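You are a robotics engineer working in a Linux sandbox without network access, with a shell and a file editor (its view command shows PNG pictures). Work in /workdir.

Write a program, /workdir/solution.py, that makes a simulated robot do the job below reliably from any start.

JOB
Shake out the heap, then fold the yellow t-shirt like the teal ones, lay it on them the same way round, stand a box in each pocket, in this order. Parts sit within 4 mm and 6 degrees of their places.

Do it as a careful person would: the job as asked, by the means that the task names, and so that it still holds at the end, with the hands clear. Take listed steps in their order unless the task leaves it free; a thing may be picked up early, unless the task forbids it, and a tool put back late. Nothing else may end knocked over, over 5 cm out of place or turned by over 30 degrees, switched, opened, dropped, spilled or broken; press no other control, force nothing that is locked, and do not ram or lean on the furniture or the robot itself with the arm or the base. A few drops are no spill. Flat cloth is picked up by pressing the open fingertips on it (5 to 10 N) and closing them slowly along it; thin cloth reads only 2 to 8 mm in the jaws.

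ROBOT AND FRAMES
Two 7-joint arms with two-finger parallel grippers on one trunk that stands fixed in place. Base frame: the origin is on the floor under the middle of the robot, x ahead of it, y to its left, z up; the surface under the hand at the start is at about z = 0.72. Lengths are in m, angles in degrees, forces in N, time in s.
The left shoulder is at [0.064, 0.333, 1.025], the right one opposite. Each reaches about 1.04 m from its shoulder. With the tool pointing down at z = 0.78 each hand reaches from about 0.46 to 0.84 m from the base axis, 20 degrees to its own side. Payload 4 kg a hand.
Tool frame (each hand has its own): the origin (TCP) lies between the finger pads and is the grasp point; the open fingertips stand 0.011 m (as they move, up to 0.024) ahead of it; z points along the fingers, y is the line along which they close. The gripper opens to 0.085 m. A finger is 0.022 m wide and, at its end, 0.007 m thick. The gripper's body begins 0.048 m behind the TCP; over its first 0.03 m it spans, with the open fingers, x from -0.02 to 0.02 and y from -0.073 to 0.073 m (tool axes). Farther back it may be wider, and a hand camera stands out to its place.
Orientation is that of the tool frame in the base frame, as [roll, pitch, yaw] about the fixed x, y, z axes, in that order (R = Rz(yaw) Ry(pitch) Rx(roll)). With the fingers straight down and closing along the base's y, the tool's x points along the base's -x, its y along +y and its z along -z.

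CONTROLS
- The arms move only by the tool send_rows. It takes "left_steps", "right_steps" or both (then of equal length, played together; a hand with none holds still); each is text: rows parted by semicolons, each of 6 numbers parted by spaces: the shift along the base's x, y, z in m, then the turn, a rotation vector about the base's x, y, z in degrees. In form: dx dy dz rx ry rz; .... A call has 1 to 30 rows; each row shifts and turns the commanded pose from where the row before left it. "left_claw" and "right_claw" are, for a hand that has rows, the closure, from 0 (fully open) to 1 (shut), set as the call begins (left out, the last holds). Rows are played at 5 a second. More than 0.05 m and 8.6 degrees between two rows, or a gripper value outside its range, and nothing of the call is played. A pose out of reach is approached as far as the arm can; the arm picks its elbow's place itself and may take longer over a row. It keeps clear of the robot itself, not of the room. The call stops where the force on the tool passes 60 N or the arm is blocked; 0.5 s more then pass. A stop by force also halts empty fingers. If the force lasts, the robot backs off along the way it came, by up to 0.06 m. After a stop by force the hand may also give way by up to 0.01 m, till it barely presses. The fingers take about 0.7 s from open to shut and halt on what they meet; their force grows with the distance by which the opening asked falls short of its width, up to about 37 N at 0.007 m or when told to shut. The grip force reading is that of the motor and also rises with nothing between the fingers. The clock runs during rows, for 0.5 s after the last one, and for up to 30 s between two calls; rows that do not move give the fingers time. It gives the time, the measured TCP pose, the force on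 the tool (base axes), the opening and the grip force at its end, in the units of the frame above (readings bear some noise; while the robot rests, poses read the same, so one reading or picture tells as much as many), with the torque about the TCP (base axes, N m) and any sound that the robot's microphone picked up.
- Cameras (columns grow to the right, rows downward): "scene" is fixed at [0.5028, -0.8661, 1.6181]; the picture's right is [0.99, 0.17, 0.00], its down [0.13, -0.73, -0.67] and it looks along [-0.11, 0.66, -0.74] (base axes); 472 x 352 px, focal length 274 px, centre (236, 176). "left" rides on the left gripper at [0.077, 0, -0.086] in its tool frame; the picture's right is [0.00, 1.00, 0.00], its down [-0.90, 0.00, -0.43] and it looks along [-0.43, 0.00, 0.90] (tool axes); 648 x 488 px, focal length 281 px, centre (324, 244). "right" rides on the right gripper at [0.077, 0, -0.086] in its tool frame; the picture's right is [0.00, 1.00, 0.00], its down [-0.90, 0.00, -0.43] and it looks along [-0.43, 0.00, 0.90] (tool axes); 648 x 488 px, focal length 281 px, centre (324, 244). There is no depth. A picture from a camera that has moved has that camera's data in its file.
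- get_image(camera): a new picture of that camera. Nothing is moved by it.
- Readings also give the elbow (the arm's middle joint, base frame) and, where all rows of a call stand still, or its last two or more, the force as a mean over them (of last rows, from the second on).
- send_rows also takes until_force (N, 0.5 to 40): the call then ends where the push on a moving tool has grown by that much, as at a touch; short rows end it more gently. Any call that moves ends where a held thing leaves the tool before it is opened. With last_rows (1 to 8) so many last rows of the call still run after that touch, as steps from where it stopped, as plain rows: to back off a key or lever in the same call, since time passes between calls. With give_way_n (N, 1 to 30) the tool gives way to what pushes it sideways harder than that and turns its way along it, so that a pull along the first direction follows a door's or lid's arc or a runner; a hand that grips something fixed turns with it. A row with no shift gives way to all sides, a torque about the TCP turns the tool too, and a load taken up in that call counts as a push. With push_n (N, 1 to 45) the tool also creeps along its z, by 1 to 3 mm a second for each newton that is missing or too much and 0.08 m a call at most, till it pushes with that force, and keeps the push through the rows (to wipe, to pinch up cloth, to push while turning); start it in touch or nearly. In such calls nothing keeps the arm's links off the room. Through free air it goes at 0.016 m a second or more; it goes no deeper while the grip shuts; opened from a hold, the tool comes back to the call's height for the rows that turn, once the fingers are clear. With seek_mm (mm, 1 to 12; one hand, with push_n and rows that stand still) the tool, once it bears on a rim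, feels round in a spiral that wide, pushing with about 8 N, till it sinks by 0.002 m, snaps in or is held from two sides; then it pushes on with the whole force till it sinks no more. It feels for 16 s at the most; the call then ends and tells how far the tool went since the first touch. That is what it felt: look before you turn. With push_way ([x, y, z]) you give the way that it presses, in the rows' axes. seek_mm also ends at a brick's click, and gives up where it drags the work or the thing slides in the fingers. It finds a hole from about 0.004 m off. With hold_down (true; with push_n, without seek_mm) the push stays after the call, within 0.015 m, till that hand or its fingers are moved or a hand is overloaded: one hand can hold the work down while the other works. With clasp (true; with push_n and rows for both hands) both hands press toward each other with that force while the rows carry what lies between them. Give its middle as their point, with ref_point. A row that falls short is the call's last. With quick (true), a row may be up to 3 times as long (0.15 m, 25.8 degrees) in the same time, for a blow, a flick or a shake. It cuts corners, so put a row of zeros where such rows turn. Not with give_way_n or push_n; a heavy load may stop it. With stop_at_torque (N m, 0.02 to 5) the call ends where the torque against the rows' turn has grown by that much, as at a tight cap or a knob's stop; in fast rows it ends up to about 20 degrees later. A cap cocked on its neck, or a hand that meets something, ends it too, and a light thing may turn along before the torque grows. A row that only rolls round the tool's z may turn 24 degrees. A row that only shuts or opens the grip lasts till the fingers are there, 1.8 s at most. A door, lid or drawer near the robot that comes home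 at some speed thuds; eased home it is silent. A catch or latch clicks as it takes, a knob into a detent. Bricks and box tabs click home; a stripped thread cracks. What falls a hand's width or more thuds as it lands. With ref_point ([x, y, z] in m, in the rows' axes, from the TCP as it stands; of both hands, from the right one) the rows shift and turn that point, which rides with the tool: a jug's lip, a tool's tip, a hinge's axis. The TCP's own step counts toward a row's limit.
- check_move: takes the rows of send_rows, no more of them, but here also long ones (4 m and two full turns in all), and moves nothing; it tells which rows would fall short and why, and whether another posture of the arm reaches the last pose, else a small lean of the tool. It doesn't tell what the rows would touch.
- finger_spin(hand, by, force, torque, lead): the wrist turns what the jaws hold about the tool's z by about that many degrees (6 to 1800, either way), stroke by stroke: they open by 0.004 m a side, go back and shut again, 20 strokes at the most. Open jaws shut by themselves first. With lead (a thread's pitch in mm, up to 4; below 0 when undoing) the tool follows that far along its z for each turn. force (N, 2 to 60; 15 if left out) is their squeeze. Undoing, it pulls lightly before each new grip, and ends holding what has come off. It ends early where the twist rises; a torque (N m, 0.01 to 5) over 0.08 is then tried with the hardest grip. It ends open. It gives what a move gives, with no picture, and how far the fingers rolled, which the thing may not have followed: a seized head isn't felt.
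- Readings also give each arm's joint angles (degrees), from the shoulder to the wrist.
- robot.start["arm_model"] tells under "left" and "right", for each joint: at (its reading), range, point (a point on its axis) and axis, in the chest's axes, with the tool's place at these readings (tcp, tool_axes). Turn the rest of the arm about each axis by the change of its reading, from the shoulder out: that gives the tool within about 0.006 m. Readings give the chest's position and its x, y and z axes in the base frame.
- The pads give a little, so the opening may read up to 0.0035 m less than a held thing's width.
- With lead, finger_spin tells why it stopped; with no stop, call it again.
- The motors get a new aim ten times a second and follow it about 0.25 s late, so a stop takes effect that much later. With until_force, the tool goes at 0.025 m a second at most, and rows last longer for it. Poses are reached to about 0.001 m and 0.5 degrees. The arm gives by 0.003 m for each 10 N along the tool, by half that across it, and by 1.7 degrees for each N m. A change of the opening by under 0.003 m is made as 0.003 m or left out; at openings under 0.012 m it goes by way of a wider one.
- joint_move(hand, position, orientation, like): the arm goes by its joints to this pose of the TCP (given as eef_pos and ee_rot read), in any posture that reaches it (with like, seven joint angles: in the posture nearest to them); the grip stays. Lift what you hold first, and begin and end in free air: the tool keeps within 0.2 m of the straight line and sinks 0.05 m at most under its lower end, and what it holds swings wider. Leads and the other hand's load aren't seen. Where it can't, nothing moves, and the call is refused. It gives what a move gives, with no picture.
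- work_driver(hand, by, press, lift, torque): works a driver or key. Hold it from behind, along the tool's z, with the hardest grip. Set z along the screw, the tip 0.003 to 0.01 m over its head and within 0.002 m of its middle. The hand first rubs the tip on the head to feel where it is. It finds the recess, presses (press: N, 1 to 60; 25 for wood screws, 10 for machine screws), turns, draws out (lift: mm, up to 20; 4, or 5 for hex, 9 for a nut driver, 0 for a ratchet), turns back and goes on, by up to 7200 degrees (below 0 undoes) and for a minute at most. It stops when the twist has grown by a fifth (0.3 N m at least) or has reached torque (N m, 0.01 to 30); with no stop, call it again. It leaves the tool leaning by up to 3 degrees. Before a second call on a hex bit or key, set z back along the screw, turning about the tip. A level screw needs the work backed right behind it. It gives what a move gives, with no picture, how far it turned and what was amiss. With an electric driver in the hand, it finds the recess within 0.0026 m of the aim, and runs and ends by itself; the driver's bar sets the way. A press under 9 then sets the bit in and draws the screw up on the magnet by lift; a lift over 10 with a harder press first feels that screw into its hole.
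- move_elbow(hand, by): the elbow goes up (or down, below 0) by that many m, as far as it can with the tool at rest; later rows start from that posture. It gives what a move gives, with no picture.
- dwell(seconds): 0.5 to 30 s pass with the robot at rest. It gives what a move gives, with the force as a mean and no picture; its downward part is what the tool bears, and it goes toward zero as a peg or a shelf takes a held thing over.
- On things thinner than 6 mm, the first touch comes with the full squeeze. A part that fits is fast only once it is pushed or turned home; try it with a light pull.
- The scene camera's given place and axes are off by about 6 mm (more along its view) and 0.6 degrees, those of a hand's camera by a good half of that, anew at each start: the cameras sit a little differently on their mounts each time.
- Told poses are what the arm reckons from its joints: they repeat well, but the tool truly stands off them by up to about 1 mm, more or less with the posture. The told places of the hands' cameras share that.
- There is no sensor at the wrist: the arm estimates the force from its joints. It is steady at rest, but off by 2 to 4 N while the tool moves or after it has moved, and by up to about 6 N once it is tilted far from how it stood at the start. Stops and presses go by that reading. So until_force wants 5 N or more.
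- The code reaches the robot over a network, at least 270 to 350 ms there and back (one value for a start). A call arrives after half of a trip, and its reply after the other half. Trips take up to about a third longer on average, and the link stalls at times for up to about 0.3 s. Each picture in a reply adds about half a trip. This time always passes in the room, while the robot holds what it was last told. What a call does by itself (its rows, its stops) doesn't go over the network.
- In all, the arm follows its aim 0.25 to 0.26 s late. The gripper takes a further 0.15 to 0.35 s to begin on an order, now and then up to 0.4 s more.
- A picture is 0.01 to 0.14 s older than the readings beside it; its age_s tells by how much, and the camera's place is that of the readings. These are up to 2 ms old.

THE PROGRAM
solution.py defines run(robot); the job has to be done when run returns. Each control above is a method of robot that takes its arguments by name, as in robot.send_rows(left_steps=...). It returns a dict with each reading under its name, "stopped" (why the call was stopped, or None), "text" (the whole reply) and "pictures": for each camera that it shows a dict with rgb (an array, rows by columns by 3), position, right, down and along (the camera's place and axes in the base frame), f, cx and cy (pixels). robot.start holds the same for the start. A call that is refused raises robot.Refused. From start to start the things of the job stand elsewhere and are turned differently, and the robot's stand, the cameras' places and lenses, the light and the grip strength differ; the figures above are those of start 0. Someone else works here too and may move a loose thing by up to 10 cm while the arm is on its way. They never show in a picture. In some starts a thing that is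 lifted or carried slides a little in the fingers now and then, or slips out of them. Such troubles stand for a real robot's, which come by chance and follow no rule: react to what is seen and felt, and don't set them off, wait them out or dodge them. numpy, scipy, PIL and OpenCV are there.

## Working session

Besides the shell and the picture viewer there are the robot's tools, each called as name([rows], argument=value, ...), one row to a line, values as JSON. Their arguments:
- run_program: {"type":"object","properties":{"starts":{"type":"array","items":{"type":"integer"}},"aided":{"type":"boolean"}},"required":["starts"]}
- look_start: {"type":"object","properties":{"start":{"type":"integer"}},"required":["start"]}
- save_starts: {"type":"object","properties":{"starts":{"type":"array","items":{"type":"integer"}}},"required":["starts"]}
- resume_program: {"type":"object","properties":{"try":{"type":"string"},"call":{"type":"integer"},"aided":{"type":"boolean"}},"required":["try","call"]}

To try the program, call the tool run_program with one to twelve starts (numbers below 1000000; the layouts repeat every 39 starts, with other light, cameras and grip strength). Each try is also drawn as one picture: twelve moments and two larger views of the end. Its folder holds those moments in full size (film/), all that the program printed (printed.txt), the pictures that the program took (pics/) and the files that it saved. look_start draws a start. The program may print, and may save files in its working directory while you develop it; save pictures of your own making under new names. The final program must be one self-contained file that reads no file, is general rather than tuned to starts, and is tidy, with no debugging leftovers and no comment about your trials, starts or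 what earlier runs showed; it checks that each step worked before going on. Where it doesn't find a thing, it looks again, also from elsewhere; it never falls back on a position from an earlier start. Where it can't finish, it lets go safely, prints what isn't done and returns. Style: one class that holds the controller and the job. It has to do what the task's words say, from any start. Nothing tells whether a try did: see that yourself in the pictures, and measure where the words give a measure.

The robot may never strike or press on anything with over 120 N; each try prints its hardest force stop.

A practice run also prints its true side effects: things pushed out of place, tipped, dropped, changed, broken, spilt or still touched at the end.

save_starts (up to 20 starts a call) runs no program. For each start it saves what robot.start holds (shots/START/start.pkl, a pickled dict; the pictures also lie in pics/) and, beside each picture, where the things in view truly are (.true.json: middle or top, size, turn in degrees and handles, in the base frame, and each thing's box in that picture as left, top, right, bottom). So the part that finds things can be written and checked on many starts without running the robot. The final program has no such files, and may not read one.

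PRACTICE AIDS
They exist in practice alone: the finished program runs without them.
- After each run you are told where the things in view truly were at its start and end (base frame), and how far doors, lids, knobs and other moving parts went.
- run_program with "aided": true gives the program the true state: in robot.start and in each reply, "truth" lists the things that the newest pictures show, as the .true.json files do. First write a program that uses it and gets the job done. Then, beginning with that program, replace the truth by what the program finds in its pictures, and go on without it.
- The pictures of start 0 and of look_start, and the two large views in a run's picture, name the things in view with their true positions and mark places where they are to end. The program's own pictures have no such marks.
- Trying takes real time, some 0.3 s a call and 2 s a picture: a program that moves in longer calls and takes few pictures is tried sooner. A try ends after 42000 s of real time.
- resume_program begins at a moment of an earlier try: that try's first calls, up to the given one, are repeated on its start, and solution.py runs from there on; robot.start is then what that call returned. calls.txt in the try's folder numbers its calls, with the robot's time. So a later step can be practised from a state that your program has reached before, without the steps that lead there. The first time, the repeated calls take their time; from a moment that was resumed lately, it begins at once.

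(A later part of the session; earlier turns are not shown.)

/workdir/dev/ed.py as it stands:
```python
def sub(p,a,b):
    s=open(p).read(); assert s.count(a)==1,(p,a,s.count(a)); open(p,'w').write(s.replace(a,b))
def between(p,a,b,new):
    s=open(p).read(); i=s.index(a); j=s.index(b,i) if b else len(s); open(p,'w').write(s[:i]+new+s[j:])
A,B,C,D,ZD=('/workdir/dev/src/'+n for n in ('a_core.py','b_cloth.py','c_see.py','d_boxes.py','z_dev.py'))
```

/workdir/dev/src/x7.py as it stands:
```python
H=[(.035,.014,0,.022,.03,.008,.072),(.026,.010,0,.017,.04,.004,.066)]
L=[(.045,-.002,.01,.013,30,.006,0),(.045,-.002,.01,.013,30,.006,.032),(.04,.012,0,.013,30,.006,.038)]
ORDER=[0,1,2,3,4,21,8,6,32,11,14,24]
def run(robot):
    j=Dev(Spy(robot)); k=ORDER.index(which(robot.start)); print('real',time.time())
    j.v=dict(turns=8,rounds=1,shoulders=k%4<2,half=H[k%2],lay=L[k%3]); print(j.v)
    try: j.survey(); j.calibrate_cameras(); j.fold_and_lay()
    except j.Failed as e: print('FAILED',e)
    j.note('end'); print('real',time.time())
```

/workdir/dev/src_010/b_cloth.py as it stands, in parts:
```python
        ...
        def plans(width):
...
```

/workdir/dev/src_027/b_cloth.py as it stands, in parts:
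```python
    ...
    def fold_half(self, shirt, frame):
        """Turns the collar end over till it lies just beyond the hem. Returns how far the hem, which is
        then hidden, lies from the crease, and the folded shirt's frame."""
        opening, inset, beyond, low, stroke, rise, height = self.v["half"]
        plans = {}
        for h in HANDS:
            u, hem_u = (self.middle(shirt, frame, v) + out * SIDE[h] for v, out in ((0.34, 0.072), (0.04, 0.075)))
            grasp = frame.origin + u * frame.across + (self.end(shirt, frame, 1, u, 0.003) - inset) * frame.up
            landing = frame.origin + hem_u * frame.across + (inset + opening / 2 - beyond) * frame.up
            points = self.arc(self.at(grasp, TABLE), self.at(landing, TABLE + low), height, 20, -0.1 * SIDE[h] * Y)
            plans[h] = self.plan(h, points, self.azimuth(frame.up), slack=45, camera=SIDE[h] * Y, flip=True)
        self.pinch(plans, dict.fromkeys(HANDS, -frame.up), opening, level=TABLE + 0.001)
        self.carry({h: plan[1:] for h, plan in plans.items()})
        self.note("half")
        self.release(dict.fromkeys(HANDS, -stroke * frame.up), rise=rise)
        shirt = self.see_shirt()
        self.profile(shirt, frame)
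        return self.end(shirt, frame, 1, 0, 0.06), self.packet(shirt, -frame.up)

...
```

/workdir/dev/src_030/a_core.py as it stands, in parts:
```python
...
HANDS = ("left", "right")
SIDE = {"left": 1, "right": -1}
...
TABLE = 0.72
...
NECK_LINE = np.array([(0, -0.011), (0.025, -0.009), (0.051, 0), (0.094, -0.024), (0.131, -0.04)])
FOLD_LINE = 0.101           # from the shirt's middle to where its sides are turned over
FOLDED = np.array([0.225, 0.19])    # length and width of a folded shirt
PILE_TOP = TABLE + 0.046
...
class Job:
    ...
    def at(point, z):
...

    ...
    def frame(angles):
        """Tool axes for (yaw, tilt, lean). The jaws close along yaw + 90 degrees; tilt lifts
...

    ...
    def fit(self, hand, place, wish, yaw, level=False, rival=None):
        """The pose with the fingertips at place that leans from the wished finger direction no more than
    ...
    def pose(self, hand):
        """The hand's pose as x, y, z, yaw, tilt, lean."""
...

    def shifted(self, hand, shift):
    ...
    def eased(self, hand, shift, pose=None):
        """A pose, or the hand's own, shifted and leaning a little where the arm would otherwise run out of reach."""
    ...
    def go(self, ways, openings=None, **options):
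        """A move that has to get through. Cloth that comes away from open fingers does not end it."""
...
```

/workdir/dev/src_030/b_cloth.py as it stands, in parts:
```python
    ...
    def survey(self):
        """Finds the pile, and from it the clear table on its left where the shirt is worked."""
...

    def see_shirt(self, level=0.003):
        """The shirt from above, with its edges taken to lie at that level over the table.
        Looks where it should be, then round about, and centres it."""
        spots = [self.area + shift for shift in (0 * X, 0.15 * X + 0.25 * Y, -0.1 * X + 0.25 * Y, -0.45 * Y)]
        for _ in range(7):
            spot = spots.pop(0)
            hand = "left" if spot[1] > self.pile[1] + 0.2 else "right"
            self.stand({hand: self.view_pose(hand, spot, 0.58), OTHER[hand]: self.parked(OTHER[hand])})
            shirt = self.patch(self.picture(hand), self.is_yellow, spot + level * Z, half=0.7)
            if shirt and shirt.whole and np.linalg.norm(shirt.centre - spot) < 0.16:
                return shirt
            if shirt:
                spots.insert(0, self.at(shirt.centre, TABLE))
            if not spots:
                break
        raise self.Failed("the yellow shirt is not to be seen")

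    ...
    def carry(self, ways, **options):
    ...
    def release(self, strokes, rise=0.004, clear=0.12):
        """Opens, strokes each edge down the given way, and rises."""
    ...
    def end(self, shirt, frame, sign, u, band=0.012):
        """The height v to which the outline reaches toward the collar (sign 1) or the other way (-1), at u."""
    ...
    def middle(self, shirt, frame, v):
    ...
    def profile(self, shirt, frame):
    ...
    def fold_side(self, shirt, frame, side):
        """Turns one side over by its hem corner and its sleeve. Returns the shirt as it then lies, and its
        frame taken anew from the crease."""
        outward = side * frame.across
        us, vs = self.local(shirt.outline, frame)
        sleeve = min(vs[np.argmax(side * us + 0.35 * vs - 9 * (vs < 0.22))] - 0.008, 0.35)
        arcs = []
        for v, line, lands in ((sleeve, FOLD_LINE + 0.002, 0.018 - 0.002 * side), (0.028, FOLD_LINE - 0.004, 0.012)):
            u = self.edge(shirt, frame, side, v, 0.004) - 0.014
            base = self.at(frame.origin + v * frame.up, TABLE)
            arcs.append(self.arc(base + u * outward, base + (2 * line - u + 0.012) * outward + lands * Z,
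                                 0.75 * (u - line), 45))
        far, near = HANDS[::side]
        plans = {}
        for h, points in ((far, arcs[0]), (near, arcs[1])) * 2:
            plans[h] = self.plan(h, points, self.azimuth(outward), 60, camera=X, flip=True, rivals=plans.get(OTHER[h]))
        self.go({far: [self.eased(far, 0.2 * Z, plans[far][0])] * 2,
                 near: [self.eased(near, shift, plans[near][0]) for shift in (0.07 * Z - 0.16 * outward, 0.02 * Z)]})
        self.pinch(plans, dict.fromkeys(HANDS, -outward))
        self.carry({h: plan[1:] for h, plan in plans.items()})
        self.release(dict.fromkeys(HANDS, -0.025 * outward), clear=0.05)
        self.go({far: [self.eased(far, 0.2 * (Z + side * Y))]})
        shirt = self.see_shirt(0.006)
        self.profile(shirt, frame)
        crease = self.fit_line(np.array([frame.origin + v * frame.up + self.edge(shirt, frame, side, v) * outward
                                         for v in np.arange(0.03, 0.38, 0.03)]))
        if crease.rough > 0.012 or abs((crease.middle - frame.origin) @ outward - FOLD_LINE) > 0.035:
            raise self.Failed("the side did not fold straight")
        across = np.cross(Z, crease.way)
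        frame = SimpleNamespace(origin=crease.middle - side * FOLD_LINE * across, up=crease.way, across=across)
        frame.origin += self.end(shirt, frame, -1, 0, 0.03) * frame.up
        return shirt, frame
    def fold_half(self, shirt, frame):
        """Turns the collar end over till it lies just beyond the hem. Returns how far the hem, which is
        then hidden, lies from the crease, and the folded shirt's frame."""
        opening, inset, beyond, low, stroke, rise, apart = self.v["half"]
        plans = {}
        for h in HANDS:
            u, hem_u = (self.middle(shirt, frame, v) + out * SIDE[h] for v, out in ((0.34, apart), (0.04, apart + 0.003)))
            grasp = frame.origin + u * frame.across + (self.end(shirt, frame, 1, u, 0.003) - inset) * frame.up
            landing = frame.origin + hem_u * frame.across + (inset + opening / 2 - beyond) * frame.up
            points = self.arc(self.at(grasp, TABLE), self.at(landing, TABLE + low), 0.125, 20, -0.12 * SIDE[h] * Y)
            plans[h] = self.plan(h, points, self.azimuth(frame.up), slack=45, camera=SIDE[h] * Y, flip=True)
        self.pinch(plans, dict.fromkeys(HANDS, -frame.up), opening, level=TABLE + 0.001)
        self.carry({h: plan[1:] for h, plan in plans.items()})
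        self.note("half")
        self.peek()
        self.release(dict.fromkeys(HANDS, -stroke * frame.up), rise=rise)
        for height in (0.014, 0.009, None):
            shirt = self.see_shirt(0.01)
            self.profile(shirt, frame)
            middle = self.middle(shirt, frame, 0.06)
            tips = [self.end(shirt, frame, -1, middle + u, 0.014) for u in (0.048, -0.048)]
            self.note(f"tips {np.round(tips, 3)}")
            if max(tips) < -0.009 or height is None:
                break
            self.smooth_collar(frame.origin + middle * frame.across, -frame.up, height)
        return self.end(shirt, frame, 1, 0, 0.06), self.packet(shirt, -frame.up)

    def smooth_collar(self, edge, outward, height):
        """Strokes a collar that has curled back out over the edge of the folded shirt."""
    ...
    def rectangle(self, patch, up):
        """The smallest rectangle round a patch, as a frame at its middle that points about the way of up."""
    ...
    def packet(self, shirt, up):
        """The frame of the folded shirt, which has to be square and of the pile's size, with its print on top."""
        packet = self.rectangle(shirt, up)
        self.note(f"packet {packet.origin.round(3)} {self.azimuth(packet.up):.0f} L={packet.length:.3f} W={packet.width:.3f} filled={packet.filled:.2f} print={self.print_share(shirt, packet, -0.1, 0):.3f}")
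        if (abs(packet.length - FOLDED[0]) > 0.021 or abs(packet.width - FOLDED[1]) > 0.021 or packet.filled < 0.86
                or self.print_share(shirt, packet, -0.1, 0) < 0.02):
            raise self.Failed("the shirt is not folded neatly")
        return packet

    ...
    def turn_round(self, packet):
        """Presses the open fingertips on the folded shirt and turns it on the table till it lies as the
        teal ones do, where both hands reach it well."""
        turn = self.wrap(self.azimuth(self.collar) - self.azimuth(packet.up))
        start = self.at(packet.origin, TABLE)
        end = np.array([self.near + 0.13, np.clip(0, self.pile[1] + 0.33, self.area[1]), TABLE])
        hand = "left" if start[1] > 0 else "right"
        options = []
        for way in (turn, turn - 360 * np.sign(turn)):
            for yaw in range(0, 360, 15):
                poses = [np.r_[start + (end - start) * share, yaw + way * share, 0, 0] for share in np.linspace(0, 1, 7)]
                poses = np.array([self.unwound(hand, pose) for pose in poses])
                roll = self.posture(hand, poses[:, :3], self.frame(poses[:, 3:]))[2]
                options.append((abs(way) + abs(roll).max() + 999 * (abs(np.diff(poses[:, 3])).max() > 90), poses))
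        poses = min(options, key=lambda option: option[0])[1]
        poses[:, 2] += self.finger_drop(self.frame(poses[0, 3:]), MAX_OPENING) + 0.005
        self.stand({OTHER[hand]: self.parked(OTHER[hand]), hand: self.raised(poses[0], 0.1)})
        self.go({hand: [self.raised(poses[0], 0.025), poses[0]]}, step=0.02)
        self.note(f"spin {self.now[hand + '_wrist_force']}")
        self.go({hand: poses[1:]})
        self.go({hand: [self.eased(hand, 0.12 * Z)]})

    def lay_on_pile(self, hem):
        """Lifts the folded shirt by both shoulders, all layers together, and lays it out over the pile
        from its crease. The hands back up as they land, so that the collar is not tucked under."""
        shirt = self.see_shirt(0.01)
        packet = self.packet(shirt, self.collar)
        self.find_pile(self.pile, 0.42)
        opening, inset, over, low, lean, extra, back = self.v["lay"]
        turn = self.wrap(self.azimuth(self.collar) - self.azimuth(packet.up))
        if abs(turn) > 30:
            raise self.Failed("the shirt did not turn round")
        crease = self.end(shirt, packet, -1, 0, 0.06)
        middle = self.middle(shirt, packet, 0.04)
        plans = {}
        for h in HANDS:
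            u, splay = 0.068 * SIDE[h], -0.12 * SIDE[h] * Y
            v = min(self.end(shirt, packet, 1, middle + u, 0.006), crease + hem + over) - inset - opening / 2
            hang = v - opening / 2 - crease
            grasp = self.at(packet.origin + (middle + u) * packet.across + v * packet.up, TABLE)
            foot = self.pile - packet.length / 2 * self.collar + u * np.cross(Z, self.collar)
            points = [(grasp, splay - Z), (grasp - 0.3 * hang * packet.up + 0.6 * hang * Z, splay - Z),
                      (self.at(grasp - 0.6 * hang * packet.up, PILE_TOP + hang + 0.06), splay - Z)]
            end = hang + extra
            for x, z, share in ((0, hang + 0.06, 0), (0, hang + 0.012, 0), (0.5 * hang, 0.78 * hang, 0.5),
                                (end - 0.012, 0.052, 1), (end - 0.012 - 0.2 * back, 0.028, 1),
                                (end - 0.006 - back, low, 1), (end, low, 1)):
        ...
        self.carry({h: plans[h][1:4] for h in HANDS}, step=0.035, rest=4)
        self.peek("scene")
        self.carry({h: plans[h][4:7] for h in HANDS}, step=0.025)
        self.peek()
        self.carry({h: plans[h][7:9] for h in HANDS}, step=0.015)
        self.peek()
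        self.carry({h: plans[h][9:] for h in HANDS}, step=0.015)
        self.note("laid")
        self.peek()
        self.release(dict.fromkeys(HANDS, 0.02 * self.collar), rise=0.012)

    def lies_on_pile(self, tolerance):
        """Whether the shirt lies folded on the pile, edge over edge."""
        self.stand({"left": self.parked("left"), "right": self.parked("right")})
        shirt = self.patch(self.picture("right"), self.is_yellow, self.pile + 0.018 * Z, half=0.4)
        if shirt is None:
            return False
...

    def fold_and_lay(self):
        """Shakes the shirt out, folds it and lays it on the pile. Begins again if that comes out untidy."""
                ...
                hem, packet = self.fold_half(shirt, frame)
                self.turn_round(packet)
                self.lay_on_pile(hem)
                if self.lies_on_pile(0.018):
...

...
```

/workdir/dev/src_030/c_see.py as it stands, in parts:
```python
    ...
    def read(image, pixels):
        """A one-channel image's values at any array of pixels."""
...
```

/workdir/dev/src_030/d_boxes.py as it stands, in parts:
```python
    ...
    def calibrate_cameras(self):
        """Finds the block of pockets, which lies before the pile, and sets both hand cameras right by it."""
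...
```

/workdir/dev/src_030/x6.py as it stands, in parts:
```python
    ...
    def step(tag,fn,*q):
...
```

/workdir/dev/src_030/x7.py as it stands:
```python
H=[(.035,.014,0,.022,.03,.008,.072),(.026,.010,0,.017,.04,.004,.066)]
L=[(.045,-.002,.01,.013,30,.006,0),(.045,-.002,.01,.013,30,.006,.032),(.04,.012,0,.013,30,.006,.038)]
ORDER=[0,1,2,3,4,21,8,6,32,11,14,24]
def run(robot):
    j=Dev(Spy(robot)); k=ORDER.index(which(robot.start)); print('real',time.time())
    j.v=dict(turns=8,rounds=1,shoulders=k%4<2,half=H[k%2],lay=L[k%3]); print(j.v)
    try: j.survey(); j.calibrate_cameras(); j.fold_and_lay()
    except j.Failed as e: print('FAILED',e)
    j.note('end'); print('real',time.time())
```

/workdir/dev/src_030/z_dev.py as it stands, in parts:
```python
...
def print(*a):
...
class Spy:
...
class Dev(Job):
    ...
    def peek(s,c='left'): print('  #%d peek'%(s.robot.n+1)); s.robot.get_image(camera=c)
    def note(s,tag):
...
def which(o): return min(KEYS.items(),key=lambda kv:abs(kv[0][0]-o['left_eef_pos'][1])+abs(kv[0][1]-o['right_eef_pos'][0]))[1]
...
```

View /workdir/dev/a.png

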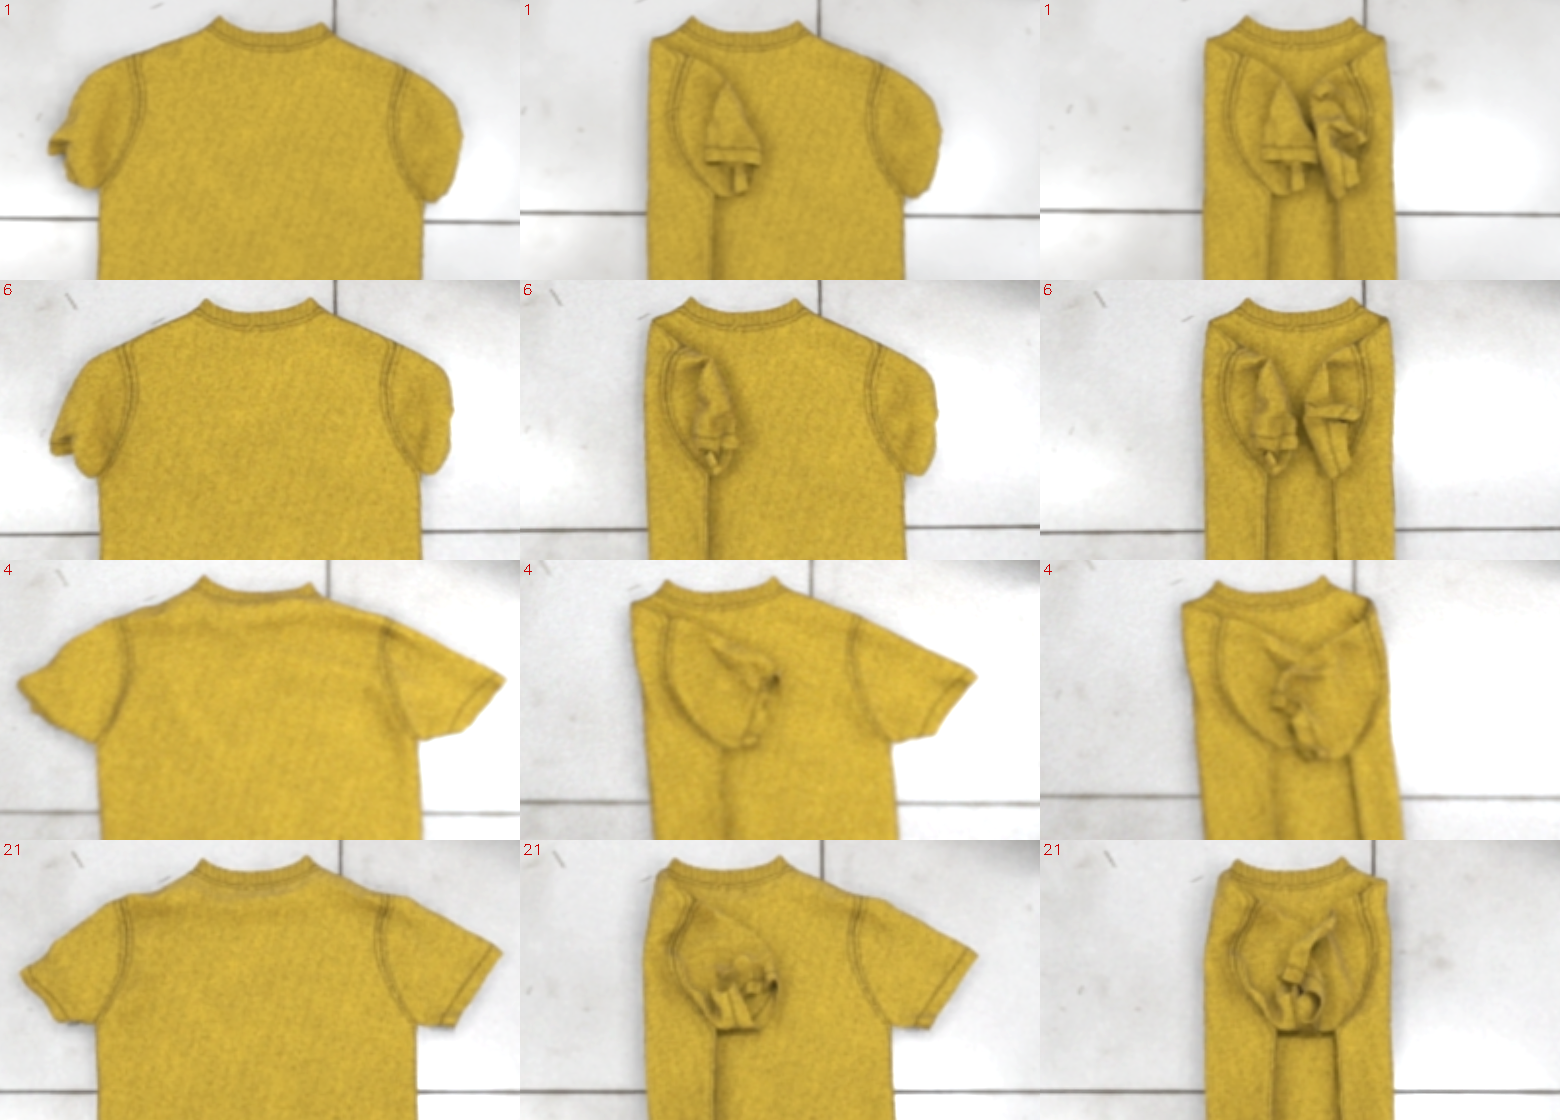

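```bash
cd /workdir/dev; python3 - <<'E'
from ed import *
sub(A,"FOLD_LINE = 0.101 ","FOLD_LINE = 0.093 ")
sub(A,"FOLDED = np.array([0.225, 0.19])","FOLDED = np.array([0.222, 0.184])")
sub(B,'''    def see_shirt(self, level=0.003):
        """The shirt from above, with its edges taken to lie at that level over the table.
        Looks where it should be, then round about, and centres it."""
        spots = [self.area + shift for shift in (0 * X, 0.15 * X + 0.25 * Y, -0.1 * X + 0.25 * Y, -0.45 * Y)]
        for _ in range(7):
''','''    def see_shirt(self, level=0.003, near=None):
        """The shirt from above, with its edges taken to lie at that level over the table.
        Looks where it should be, then round about, and centres it."""
        spots = [self.area + shift for shift in (0 * X, 0.15 * X + 0.25 * Y, -0.1 * X + 0.25 * Y, -0.45 * Y)]
        if near is not None:
            spots.insert(0, self.at(near, TABLE))
        for _ in range(8):
''')
sub(B,"(0.028, FOLD_LINE - 0.004, 0.012)","(0.028, FOLD_LINE + 0.007, 0.012)")
sub(B,'''        self.go({far: [self.eased(far, 0.2 * (Z + side * Y))]})
        shirt = self.see_shirt(0.006)
''','''        if low := self.v["sweep"]:
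            sweep = [(FOLD_LINE - 0.018, 0.06), (FOLD_LINE - 0.02, low), (0.02, low + 0.002 - 0.002 * side),
                     (-0.07, low + 0.003 - 0.003 * side), (-0.08, 0.06)]
            base, yaw = self.at(frame.origin + 0.29 * frame.up, TABLE), self.pose(far)[3]
            self.go({far: [self.fit(far, base + u * outward + z * Z, -Z, yaw, rival=self.pose(near))[0] for u, z in sweep]},
                    {far: 0}, step=0.025)
        self.go({far: [self.eased(far, 0.2 * (Z + side * Y))]})
        shirt = self.see_shirt(0.008, frame.origin + 0.21 * frame.up)
''')
sub(B,'opening, inset, beyond, low, stroke, rise, apart = self.v["half"]','opening, inset, low, stroke, rise, apart = 0.035, 0.014, 0.018, 0.045, 0.003, 0.066\n        beyond, height, smooth = self.v["half"]')
sub(B,"TABLE + low), 0.125, 20,","TABLE + low), height, 20,")
between(B,'''        self.note("half")
''','''        return self.end(shirt, frame, 1, 0, 0.06)''','''        self.note("half")
        self.release(dict.fromkeys(HANDS, -stroke * frame.up), rise=rise)
        shirt = self.see_shirt(0.013, frame.origin + 0.11 * frame.up)
        self.profile(shirt, frame)
        if smooth:
            self.smooth_collar(frame.origin + self.middle(shirt, frame, 0.06) * frame.across, -frame.up, smooth)
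            shirt = self.see_shirt(0.013, shirt.centre)
''')
sub(B,"if (abs(packet.length - FOLDED[0]) > 0.021 or abs(packet.width - FOLDED[1]) > 0.021 or packet.filled < 0.86",
      'if (abs(packet.length - FOLDED[0]) > self.v.get("tol", 0.02) or abs(packet.width - FOLDED[1]) > self.v.get("tol", 0.02) or packet.filled < 0.86')
sub(B,'''        self.go({hand: [self.eased(hand, 0.12 * Z)]})

    def lay_on_pile(self, hem):''','''        self.go({hand: [self.eased(hand, 0.12 * Z)]})
        return self.see_shirt(0.013, end)

    def lay_on_pile(self, shirt, hem):''')
sub(B,'''        shirt = self.see_shirt(0.01)
        packet = self.packet(shirt, self.collar)''','''        packet = self.packet(shirt, self.collar)''')
sub(B,'''                self.turn_round(packet)
                self.lay_on_pile(hem)''','''                self.lay_on_pile(self.turn_round(packet), hem)''')
sub(B,'opening, inset, over, low, lean, extra, back = self.v["lay"]','opening, inset, over = 0.05, -0.002, 0.01\n        low, lean, extra, back, spread = self.v["lay"]')
sub(B,"u, splay = 0.068 * SIDE[h]","u, splay = 0.064 * SIDE[h]")
between(B,'''        self.peek("scene")
''','''    def lies_on_pile''','''        self.carry({h: plans[h][4:7] for h in HANDS}, step=0.025)
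        self.carry({h: plans[h][7:] for h in HANDS}, step=0.015)
        self.note("laid")
        self.peek()
        if spread:
            self.go({h: [self.shifted(h, spread * self.collar + 0.002 * Z)] for h in HANDS}, dict.fromkeys(HANDS, 0.056), step=0.008, rest=2)
            self.note("spread")
            self.peek()
            self.go({h: [self.eased(h, z * Z) for z in (0.05, 0.12)] for h in HANDS}, step=0.03)
        else:
            self.release(dict.fromkeys(HANDS, 0.025 * self.collar), rise=0.012)

''')
sub(B,"self.pile + 0.018 * Z, half=0.4","self.pile + 0.013 * Z, half=0.4")
open('src/x7.py','w').write('''H=[(-.008,.125,0),(-.018,.075,.012),(-.018,.125,0),(-.008,.075,.012)]
L=[(.013,30,.008,0,0),(.013,30,0,.025,0),(.009,12,.004,.008,.022)]
W=[0,.010,.015,.010,.015,.010,.015,0,.010,.015,.010,.015]
ORDER=[0,1,2,3,4,21,8,6,32,11,14,24]
def run(robot):
    j=Dev(Spy(robot)); k=ORDER.index(which(robot.start)); print('real',time.time())
    j.v=dict(turns=8,rounds=1,tol=.035,shoulders=k in (3,4,6,10),sweep=W[k],half=H[k%4],lay=L[k%3]); print(j.v)
    try: j.survey(); j.calibrate_cameras(); j.fold_and_lay()
    except j.Failed as e: print('FAILED',e)
    j.note('end'); print('real',time.time())
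''')
E
cat t10.py; cat fake.py | head -70
```

```text
# offline air run with arm-arm clearance and shoulder angle per call
from fake import *
import builtins
xf=sys.argv[2] if len(sys.argv)>2 else 'x6.py'; lim=float(sys.argv[3]) if len(sys.argv)>3 else .16
src=''.join(open('/workdir/dev/src/'+p).read() for p in ('a_core.py','b_cloth.py','c_see.py','d_boxes.py','z_dev.py',xf)).replace("_LOG=open('log.txt','w')","_LOG=open('/tmp/log.txt','w')")
def chain(m,h,p,R):
    S=m.SHOULDER[h]; W=p-m.WRIST*R[:,2]; a=W-S; d=np.linalg.norm(a); o=a/d; up=m.Z-o*o[2]; up/=np.linalg.norm(up); d=min(d,.735)
    f=(m.UPPER_ARM**2-m.FOREARM**2+d*d)/2/d; E=S+o*f+up*np.sqrt(max(m.UPPER_ARM**2-f*f,0))
    hz=o*[1,1,0]; hz/=np.linalg.norm(hz)
    return np.vstack([np.linspace(S,E,12),np.linspace(E,W,12),np.linspace(W,p-.06*R[:,2],12)]),np.degrees(np.arctan2((E-S)@hz,(E-S)[2]))
class F2(Fake):
    def send_rows(s,**a):
        T={}
        for h in('left','right'):
            R=Rot.from_euler('xyz',s.o[h+'_ee_rot'],degrees=True); p=np.array(s.o[h+'_eef_pos']); T[h]=[]
            n=len((a.get('left_steps') or a['right_steps']).split(';'))
            rows=np.array([[float(v) for v in r.split()] for r in a[h+'_steps'].split(';')]) if h+'_steps' in a else np.zeros((n,6))
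            if 'until_force' in a: rows=rows[:2]
            for r in rows: p=p+r[:3]; R=Rot.from_rotvec(r[3:],degrees=True)*R; T[h].append(chain(s.m,h,p,R.as_matrix()))
        D=[np.linalg.norm(l[0][:,None]-r[0][None],axis=-1) for l,r in zip(T['left'],T['right'])]; k=int(np.argmin([d.min() for d in D])); i,j=np.unravel_index(D[k].argmin(),D[k].shape)
        import inspect; fn=[f.function for f in inspect.stack() if f.filename=='src' and f.function not in('send','move','go','f','<lambda>','step','run','<dictcomp>')]
        j2={h:min(t[1] for t in T[h]) for h in T if h+'_steps' in a}
        if D[k].min()<lim: s.cl.append('%s %s row %d/%d clear %.3f L%s R%s'%(s.tag,'/'.join(fn[::-1]),k+1,len(D),D[k].min(),'ufh'[i//12],'ufh'[j//12]))
        for h in j2:
            if j2[h]<8: s.j2.append((s.tag,fn[0] if fn else '',h[0],int(j2[h])))
        return Fake.send_rows(s,**a)
for s in map(int,sys.argv[1].split(',')):
    m=types.ModuleType('m'); exec(compile(src,'src','exec'),m.__dict__); r=F2(s); r.m=m; r.cl=[]; r.j2=[]; r.J=m.Job(r); t=tray(s)
    def fp(J,*a): J.collar=m.X; J.pile=np.array([t[0]+.052,t[1],m.PILE_TOP])
    m.Job.find_pile=fp; m.Job.find_block=lambda J,p,near,yaw:np.r_[t[0]-.163,t[1],.746,-90]; m.Job.fit_edges=lambda J,p,s,m,sp,r:(sp*0,1); m.Job.picture=lambda J,c:0; m.Job.see_shirt=lambda J:0; m.Dev.note=lambda *a:0; m.Job.stand=lambda J,ps:J.move({h:[p] for h,p in ps.items()},dict.fromkeys(ps,.085))
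    def pr(*a):
        if a[0]=='--': r.tag=a[1]
        elif a[0]!='real': print(*a)
    m.print=pr; m.run(r); d={}
    for b in r.bad: d.setdefault(b[:2],[]).append(b[2:])
    print(s,t[:2],*[(k,len(v),v[len(v)//2]) for k,v in d.items()],*r.cl,sep='\n   '); print('   j2',len(r.j2),sorted(r.j2,key=lambda q:q[-1])[:4])
from off import *
import pickle
from scipy.spatial.transform import Rotation as Rot
class Fake:
    class Refused(Exception): pass
    def __init__(s,n): s.start={k:v for k,v in pickle.load(open(f'/workdir/shots/{n}/start.pkl','rb')).items() if k!='pictures'}; s.o=dict(s.start); s.o['stopped']=None; s.bad=[]; s.rows=0; s.tag=''
    def joint_move(s,hand,position,orientation,like):
        s.o[hand+'_eef_pos']=position; s.o[hand+'_ee_rot']=orientation; return dict(s.o)
    def get_image(s,camera): return {'pictures':{camera:None}}
    def send_rows(s,**a):
        for h in('left','right'):
            if h+'_steps' not in a: continue
            R=Rot.from_euler('xyz',s.o[h+'_ee_rot'],degrees=True); p=np.array(s.o[h+'_eef_pos']); rows=np.array([[float(v) for v in r.split()] for r in a[h+'_steps'].split(';')])
            assert len(rows)<=30
            if 'until_force' in a: rows=rows[:2]
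            for r in rows:
                k=3 if a.get('quick') else 1
                assert np.linalg.norm(r[:3])<=0.05*k and np.linalg.norm(r[3:])<=8.6*k,r
                p=p+r[:3]; R=Rot.from_rotvec(r[3:],degrees=True)*R
                d,b,ro=s.J.posture(h,p,R.as_matrix())
                if d>0.728 or d<0.245 or b>118 or abs(ro)>172: s.bad.append((s.tag,h,np.round(p,2).tolist(),round(float(d),3),int(b),int(ro)))
            s.o[h+'_eef_pos']=p; s.o[h+'_ee_rot']=R.as_euler('xyz',degrees=True)
            if h+'_claw' in a: s.o[h+'_finger_gap']=max(0.003,0.085*(1-a[h+'_claw']))
        s.rows+=len(rows); s.o['time']=s.rows*0.2
        return dict(s.o)
def shape(J,poly,o,up):
    ac=np.cross([0,0,1.],up); P=np.array([o+u*ac+v*up for u,v in poly]); out=J.resampled(np.vstack([np.linspace(a,b,60) for a,b in zip(P,np.roll(P,-1,0))]),0.002)
    return NS(outline=out,points=out,centre=out.mean(0)),NS(origin=o,up=up,across=ac,ends=[o+0.16*ac,o-0.16*ac])
```

```bash
cd /workdir/dev; cat src/x6.py
```

```text
def shape(J,poly,o,up):
    ac=np.cross(Z,up); P=np.array([o+u*ac+v*up for u,v in poly]); out=J.resampled(np.vstack([np.linspace(a,b,60) for a,b in zip(P,np.roll(P,-1,0))]),0.002)
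    return SimpleNamespace(outline=out,points=out,centre=out.mean(0),area=abs(cv2.contourArea(np.float32(poly)))),SimpleNamespace(origin=o,up=up,across=ac,ends=[o+0.16*ac,o-0.16*ac])
def run(robot):
    J=Dev(Spy(robot)); J.robot.cloth=False; print('real',time.time())
    J.v=dict(half=(.026,.010,0,.017,.04,.004,.066),lay=(.04,.012,0,.013,30,.006,.038))
    J.survey(); J.calibrate_cameras(); J.see_shirt(); J.note('views')
    J.holds=lambda h:J.gap(h)<.02; J.print_share=lambda *a:1; J.profile=lambda *a:0; J.stretch=lambda:0; J.find_pile=lambda *a:0
    T=[(-.158,0),(.158,0),(.158,.26),(.18,.26),(.2,.33),(.131,.386),(.051,.426),(0,.415),(-.051,.426),(-.131,.386),(-.2,.33),(-.18,.26),(-.158,.26)]
    o=np.array([J.near+.02,J.area[1],.72]); S=lambda poly,o=o:shape(J,poly,o,X)
    flat,f=S(T); one,_=S([(min(u,.101),v) for u,v in T]); two,_=S([(np.clip(u,-.09,.101),v) for u,v in T])
    box=[(-.095,0),(.095,0),(.095,.222),(-.095,.222)]
    look=lambda:J.stand({'left':J.view_pose('left',J.area,.58),'right':J.parked('right')})
    Q=[]; J.see_shirt=lambda *a:(look(),Q[0])[1]
    tip=lambda p,a:SimpleNamespace(place=np.array(p),inward=J.way(a))
    def step(tag,fn,*q):
        Q[:]=q; print('--',tag)
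        try: fn()
        except J.Failed as e: print('FAILED',tag,e); J.let_go()
        look()
    look()
    step('hem',lambda:J.lay_by_hem(f))
    step('side1',lambda:J.fold_side(flat,f,1),one); step('side-1',lambda:J.fold_side(one,f,-1),two)
    step('half',lambda:J.fold_half(two,f),S(box)[0])
    step('spin',lambda:J.turn_round(J.rectangle(S(box)[0],-X)))
    step('lay',lambda:J.lay_on_pile(.2),S(box,np.array([J.near+.02,np.clip(0,J.pile[1]+.33,J.area[1]),.72]))[0])
    J.stand({'left':J.parked('left')})
    step('drag pile',lambda:J.hang_and_drag(tip(J.pile+[-.11,.09,0],-45)))
    step('drag sleeve',lambda:J.hang_and_drag(tip(o+[.33,-.2,0],100)))
    step('drag near',lambda:J.hang_and_drag(tip(o+[0,-.1,0],20)))
    step('diag',lambda:J.lay_by_ends(S([(-.12,-.0),(.25,.2),(-.25,.25)])[0],-X))
    o2=o+.035*X; T[4]=(.24,.32); T[-3]=(-.24,.32); flat,f=S(T,o2); one=S([(min(u,.101),v) for u,v in T],o2)[0]; two=S([(np.clip(u,-.09,.101),v) for u,v in T],o2)[0]
    step('far side1',lambda:J.fold_side(flat,f,1),one); step('far side-1',lambda:J.fold_side(one,f,-1),two)
    step('far half',lambda:J.fold_half(two,f),S(box,o2)[0])
    J.note('end'); print('real',time.time())
```

```bash
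cd /workdir/dev; python3 - <<'E'
from ed import *
X6='/workdir/dev/src/x6.py'
sub(X6,"J.v=dict(half=(.026,.010,0,.017,.04,.004,.066),lay=(.04,.012,0,.013,30,.006,.038))","J.v=dict(sweep=.01,tol=.03,half=(-.008,.075,.012),lay=(.009,12,.004,.008,.022))")
s=open(X6).read().replace('.101','.093').replace('-.09,','-.085,').replace("lambda:J.turn_round(J.rectangle(S(box)[0],-X)))","lambda:J.turn_round(J.rectangle(S(box)[0],-X)),0)").replace("step('lay',lambda:J.lay_on_pile(.2),S(box,np.array([J.near+.02,np.clip(0,J.pile[1]+.33,J.area[1]),.72]))[0])","step('lay',lambda:J.lay_on_pile(S(box,np.array([J.near+.02,np.clip(0,J.pile[1]+.33,J.area[1]),.72]))[0],.215))")
open(X6,'w').write(s)
E
(python3 t10.py 11,21 x6.py .15 &  python3 t10.py 2,6 x6.py .15; wait) 2>&1 | cut -c1-220
```

```text
  #68 peek
  #70 peek
11
   [ 0.61 -0.23]
   (('half', 'left'), 3, ([0.74, 0.26, 0.93], 0.729, 101, -87))
   side1 fold_side/pinch row 5/7 clear 0.146 Lu Rf
   side1 fold_side/pinch row 1/2 clear 0.145 Lu Rf
   side1 fold_side/carry row 3/20 clear 0.132 Lu Rf
   side1 fold_side/release/jaws row 1/1 clear 0.147 Lf Rf
   side1 fold_side/release row 3/3 clear 0.142 Lf Rf
   side-1 fold_side/pinch row 5/7 clear 0.145 Lf Rf
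   side-1 fold_side/pinch/jaws row 1/1 clear 0.146 Lf Rf
   side-1 fold_side/pinch row 1/2 clear 0.145 Lf Rf
   side-1 fold_side/carry row 8/10 clear 0.147 Lh Rf
   side-1 fold_side/release row 3/3 clear 0.148 Lh Rh
   lay lay_on_pile/pinch row 14/18 clear 0.145 Lh Rh
   lay lay_on_pile/pinch/jaws row 1/1 clear 0.145 Lh Rh
   lay lay_on_pile/pinch row 1/2 clear 0.145 Lh Rh
   lay lay_on_pile/carry row 1/24 clear 0.145 Lh Rh
   lay lay_on_pile/carry row 2/11 clear 0.149 Lh Rh
   far side1 fold_side/pinch row 5/7 clear 0.135 Lu Rf
   far side1 fold_side/pinch/jaws row 1/1 clear 0.141 Lu Rf
   far side1 fold_side/pinch row 1/2 clear 0.134 Lu Rf
   far side1 fold_side/carry row 2/18 clear 0.124 Lu Rf
   far side1 fold_side/release/jaws row 1/1 clear 0.145 Lf Rf
   far side1 fold_side/release row 1/3 clear 0.140 Lf Rf
   far side-1 fold_side/carry row 12/12 clear 0.145 Lh Rh
   far side-1 fold_side/release/jaws row 1/1 clear 0.145 Lh Rh
   far half fold_half/pinch row 17/21 clear 0.149 Lh Rh
   far half fold_half/pinch/jaws row 1/1 clear 0.149 Lh Rh
   far half fold_half/pinch row 1/2 clear 0.149 Lh Rh
   j2 8 [('hem', 'shake', 'l', -7), ('hem', 'carry', 'l', -6), ('hem', 'carry', 'l', -2), ('diag', 'carry', 'l', -1)]
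  #69 peek
  #71 peek
21
   [ 0.46 -0.58]
   (('', 'left'), 16, ([0.42, -0.44, 1.01], 0.821, 94, -17))
   side-1 fold_side/pinch row 5/7 clear 0.141 Lf Ru
   side-1 fold_side/pinch/jaws row 1/1 clear 0.145 Lf Ru
   side-1 fold_side/pinch row 1/2 clear 0.141 Lf Ru
   side-1 fold_side/carry row 1/16 clear 0.147 Lf Ru
   half fold_half/carry row 15/15 clear 0.147 Lh Rh
   half fold_half/release/jaws row 1/1 clear 0.147 Lh Rh
   half fold_half/release row 2/7 clear 0.138 Lh Rh
   lay lay_on_pile/pinch row 15/19 clear 0.145 Lh Rh
   lay lay_on_pile/pinch/jaws row 1/1 clear 0.145 Lh Rh
   lay lay_on_pile/pinch row 1/2 clear 0.145 Lh Rh
   lay lay_on_pile/carry row 3/27 clear 0.145 Lh Rh
   far side1 fold_side/carry row 11/11 clear 0.147 Lf Rf
   far side1 fold_side/release/jaws row 1/1 clear 0.147 Lf Rf
   far side1 fold_side/release row 1/3 clear 0.146 Lf Rf
   far side-1 fold_side/pinch row 5/7 clear 0.148 Lf Ru
   far side-1 fold_side/pinch row 1/2 clear 0.147 Lf Ru
   far side-1 fold_side/carry row 26/26 clear 0.146 Lf Rf
   far side-1 fold_side/release/jaws row 1/1 clear 0.146 Lf Rf
   far side-1 fold_side/release row 2/3 clear 0.148 Lf Rf
   far half fold_half/carry row 6/17 clear 0.149 Lh Rh
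   j2 34 [('hem', 'carry', 'r', -24), ('hem', 'shake', 'r', -24), ('hem', 'carry', 'r', -19), ('diag', 'shake', 'r', -18)]
  #68 peek
  #70 peek
2
   [ 0.46 -0.08]
   side1 fold_side row 15/15 clear 0.147 Lu Rf
   side1 fold_side/pinch row 5/7 clear 0.135 Lu Rf
   side1 fold_side/pinch/jaws row 1/1 clear 0.138 Lu Rf
   side1 fold_side/pinch row 1/2 clear 0.134 Lu Rf
   side1 fold_side/carry row 1/28 clear 0.133 Lu Rf
   lay lay_on_pile/pinch row 13/17 clear 0.145 Lh Rh
   lay lay_on_pile/pinch/jaws row 1/1 clear 0.145 Lh Rh
   lay lay_on_pile/pinch row 1/2 clear 0.145 Lh Rh
   lay lay_on_pile/carry row 12/24 clear 0.145 Lh Rh
   lay lay_on_pile/carry row 1/11 clear 0.145 Lh Rh
   lay lay_on_pile/carry row 1/5 clear 0.145 Lh Rh
   lay lay_on_pile row 1/5 clear 0.145 Lh Rh
   lay lay_on_pile row 1/5 clear 0.145 Lh Rh
   far side1 fold_side/pinch row 5/7 clear 0.141 Lu Rf
   far side1 fold_side/pinch/jaws row 1/1 clear 0.146 Lu Rf
   far side1 fold_side/pinch row 1/2 clear 0.140 Lu Rf
   far side1 fold_side/carry row 1/27 clear 0.144 Lu Rf
   far side1 fold_side/release/jaws row 1/1 clear 0.145 Lu Rf
   far side1 fold_side/release row 1/4 clear 0.147 Lu Rf
   far side-1 fold_side/carry row 2/9 clear 0.145 Lf Rf
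   j2 25 [('hem', 'carry', 'l', -18), ('hem', 'shake', 'l', -18), ('hem', 'carry', 'l', -14), ('diag', 'carry', 'l', -7)]
  #68 peek
  #70 peek
6
   [ 0.41 -0.38]
   side-1 fold_side/carry row 19/19 clear 0.145 Lf Rf
   side-1 fold_side/release/jaws row 1/1 clear 0.145 Lf Rf
   side-1 fold_side/release row 1/3 clear 0.128 Lf Rf
   half fold_half/pinch row 13/17 clear 0.149 Lh Rh
   half fold_half/pinch/jaws row 1/1 clear 0.149 Lh Rh
   half fold_half/pinch row 1/2 clear 0.149 Lh Rh
   half fold_half/carry row 13/13 clear 0.147 Lh Rh
   half fold_half/release/jaws row 1/1 clear 0.147 Lh Rh
   half fold_half/release row 1/6 clear 0.147 Lh Rh
   lay lay_on_pile/pinch row 13/17 clear 0.145 Lh Rh
   lay lay_on_pile/pinch/jaws row 1/1 clear 0.145 Lh Rh
   lay lay_on_pile/pinch row 1/2 clear 0.145 Lh Rh
   lay lay_on_pile/carry row 4/25 clear 0.145 Lh Rh
   lay lay_on_pile/carry row 2/11 clear 0.149 Lh Rh
   lay lay_on_pile/carry row 2/6 clear 0.149 Lh Rh
   far side1 fold_side/carry row 13/13 clear 0.144 Lf Rf
   far side1 fold_side/release/jaws row 1/1 clear 0.144 Lf Rf
   far side-1 fold_side/carry row 25/25 clear 0.142 Lf Rf
   far side-1 fold_side/release/jaws row 1/1 clear 0.142 Lf Rf
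   far side-1 fold_side/release row 1/3 clear 0.149 Lf Rf
   far half fold_half/carry row 3/14 clear 0.146 Lh Rh
   j2 31 [('hem', 'carry', 'l', -26), ('hem', 'shake', 'l', -26), ('diag', 'shake', 'l', -25), ('diag', 'carry', 'l', -23)]
```

```bash
cd /workdir/dev; ./mk.sh a_core.py b_cloth.py c_see.py d_boxes.py z_dev.py x7.py && echo ok
```

```text
ok
```

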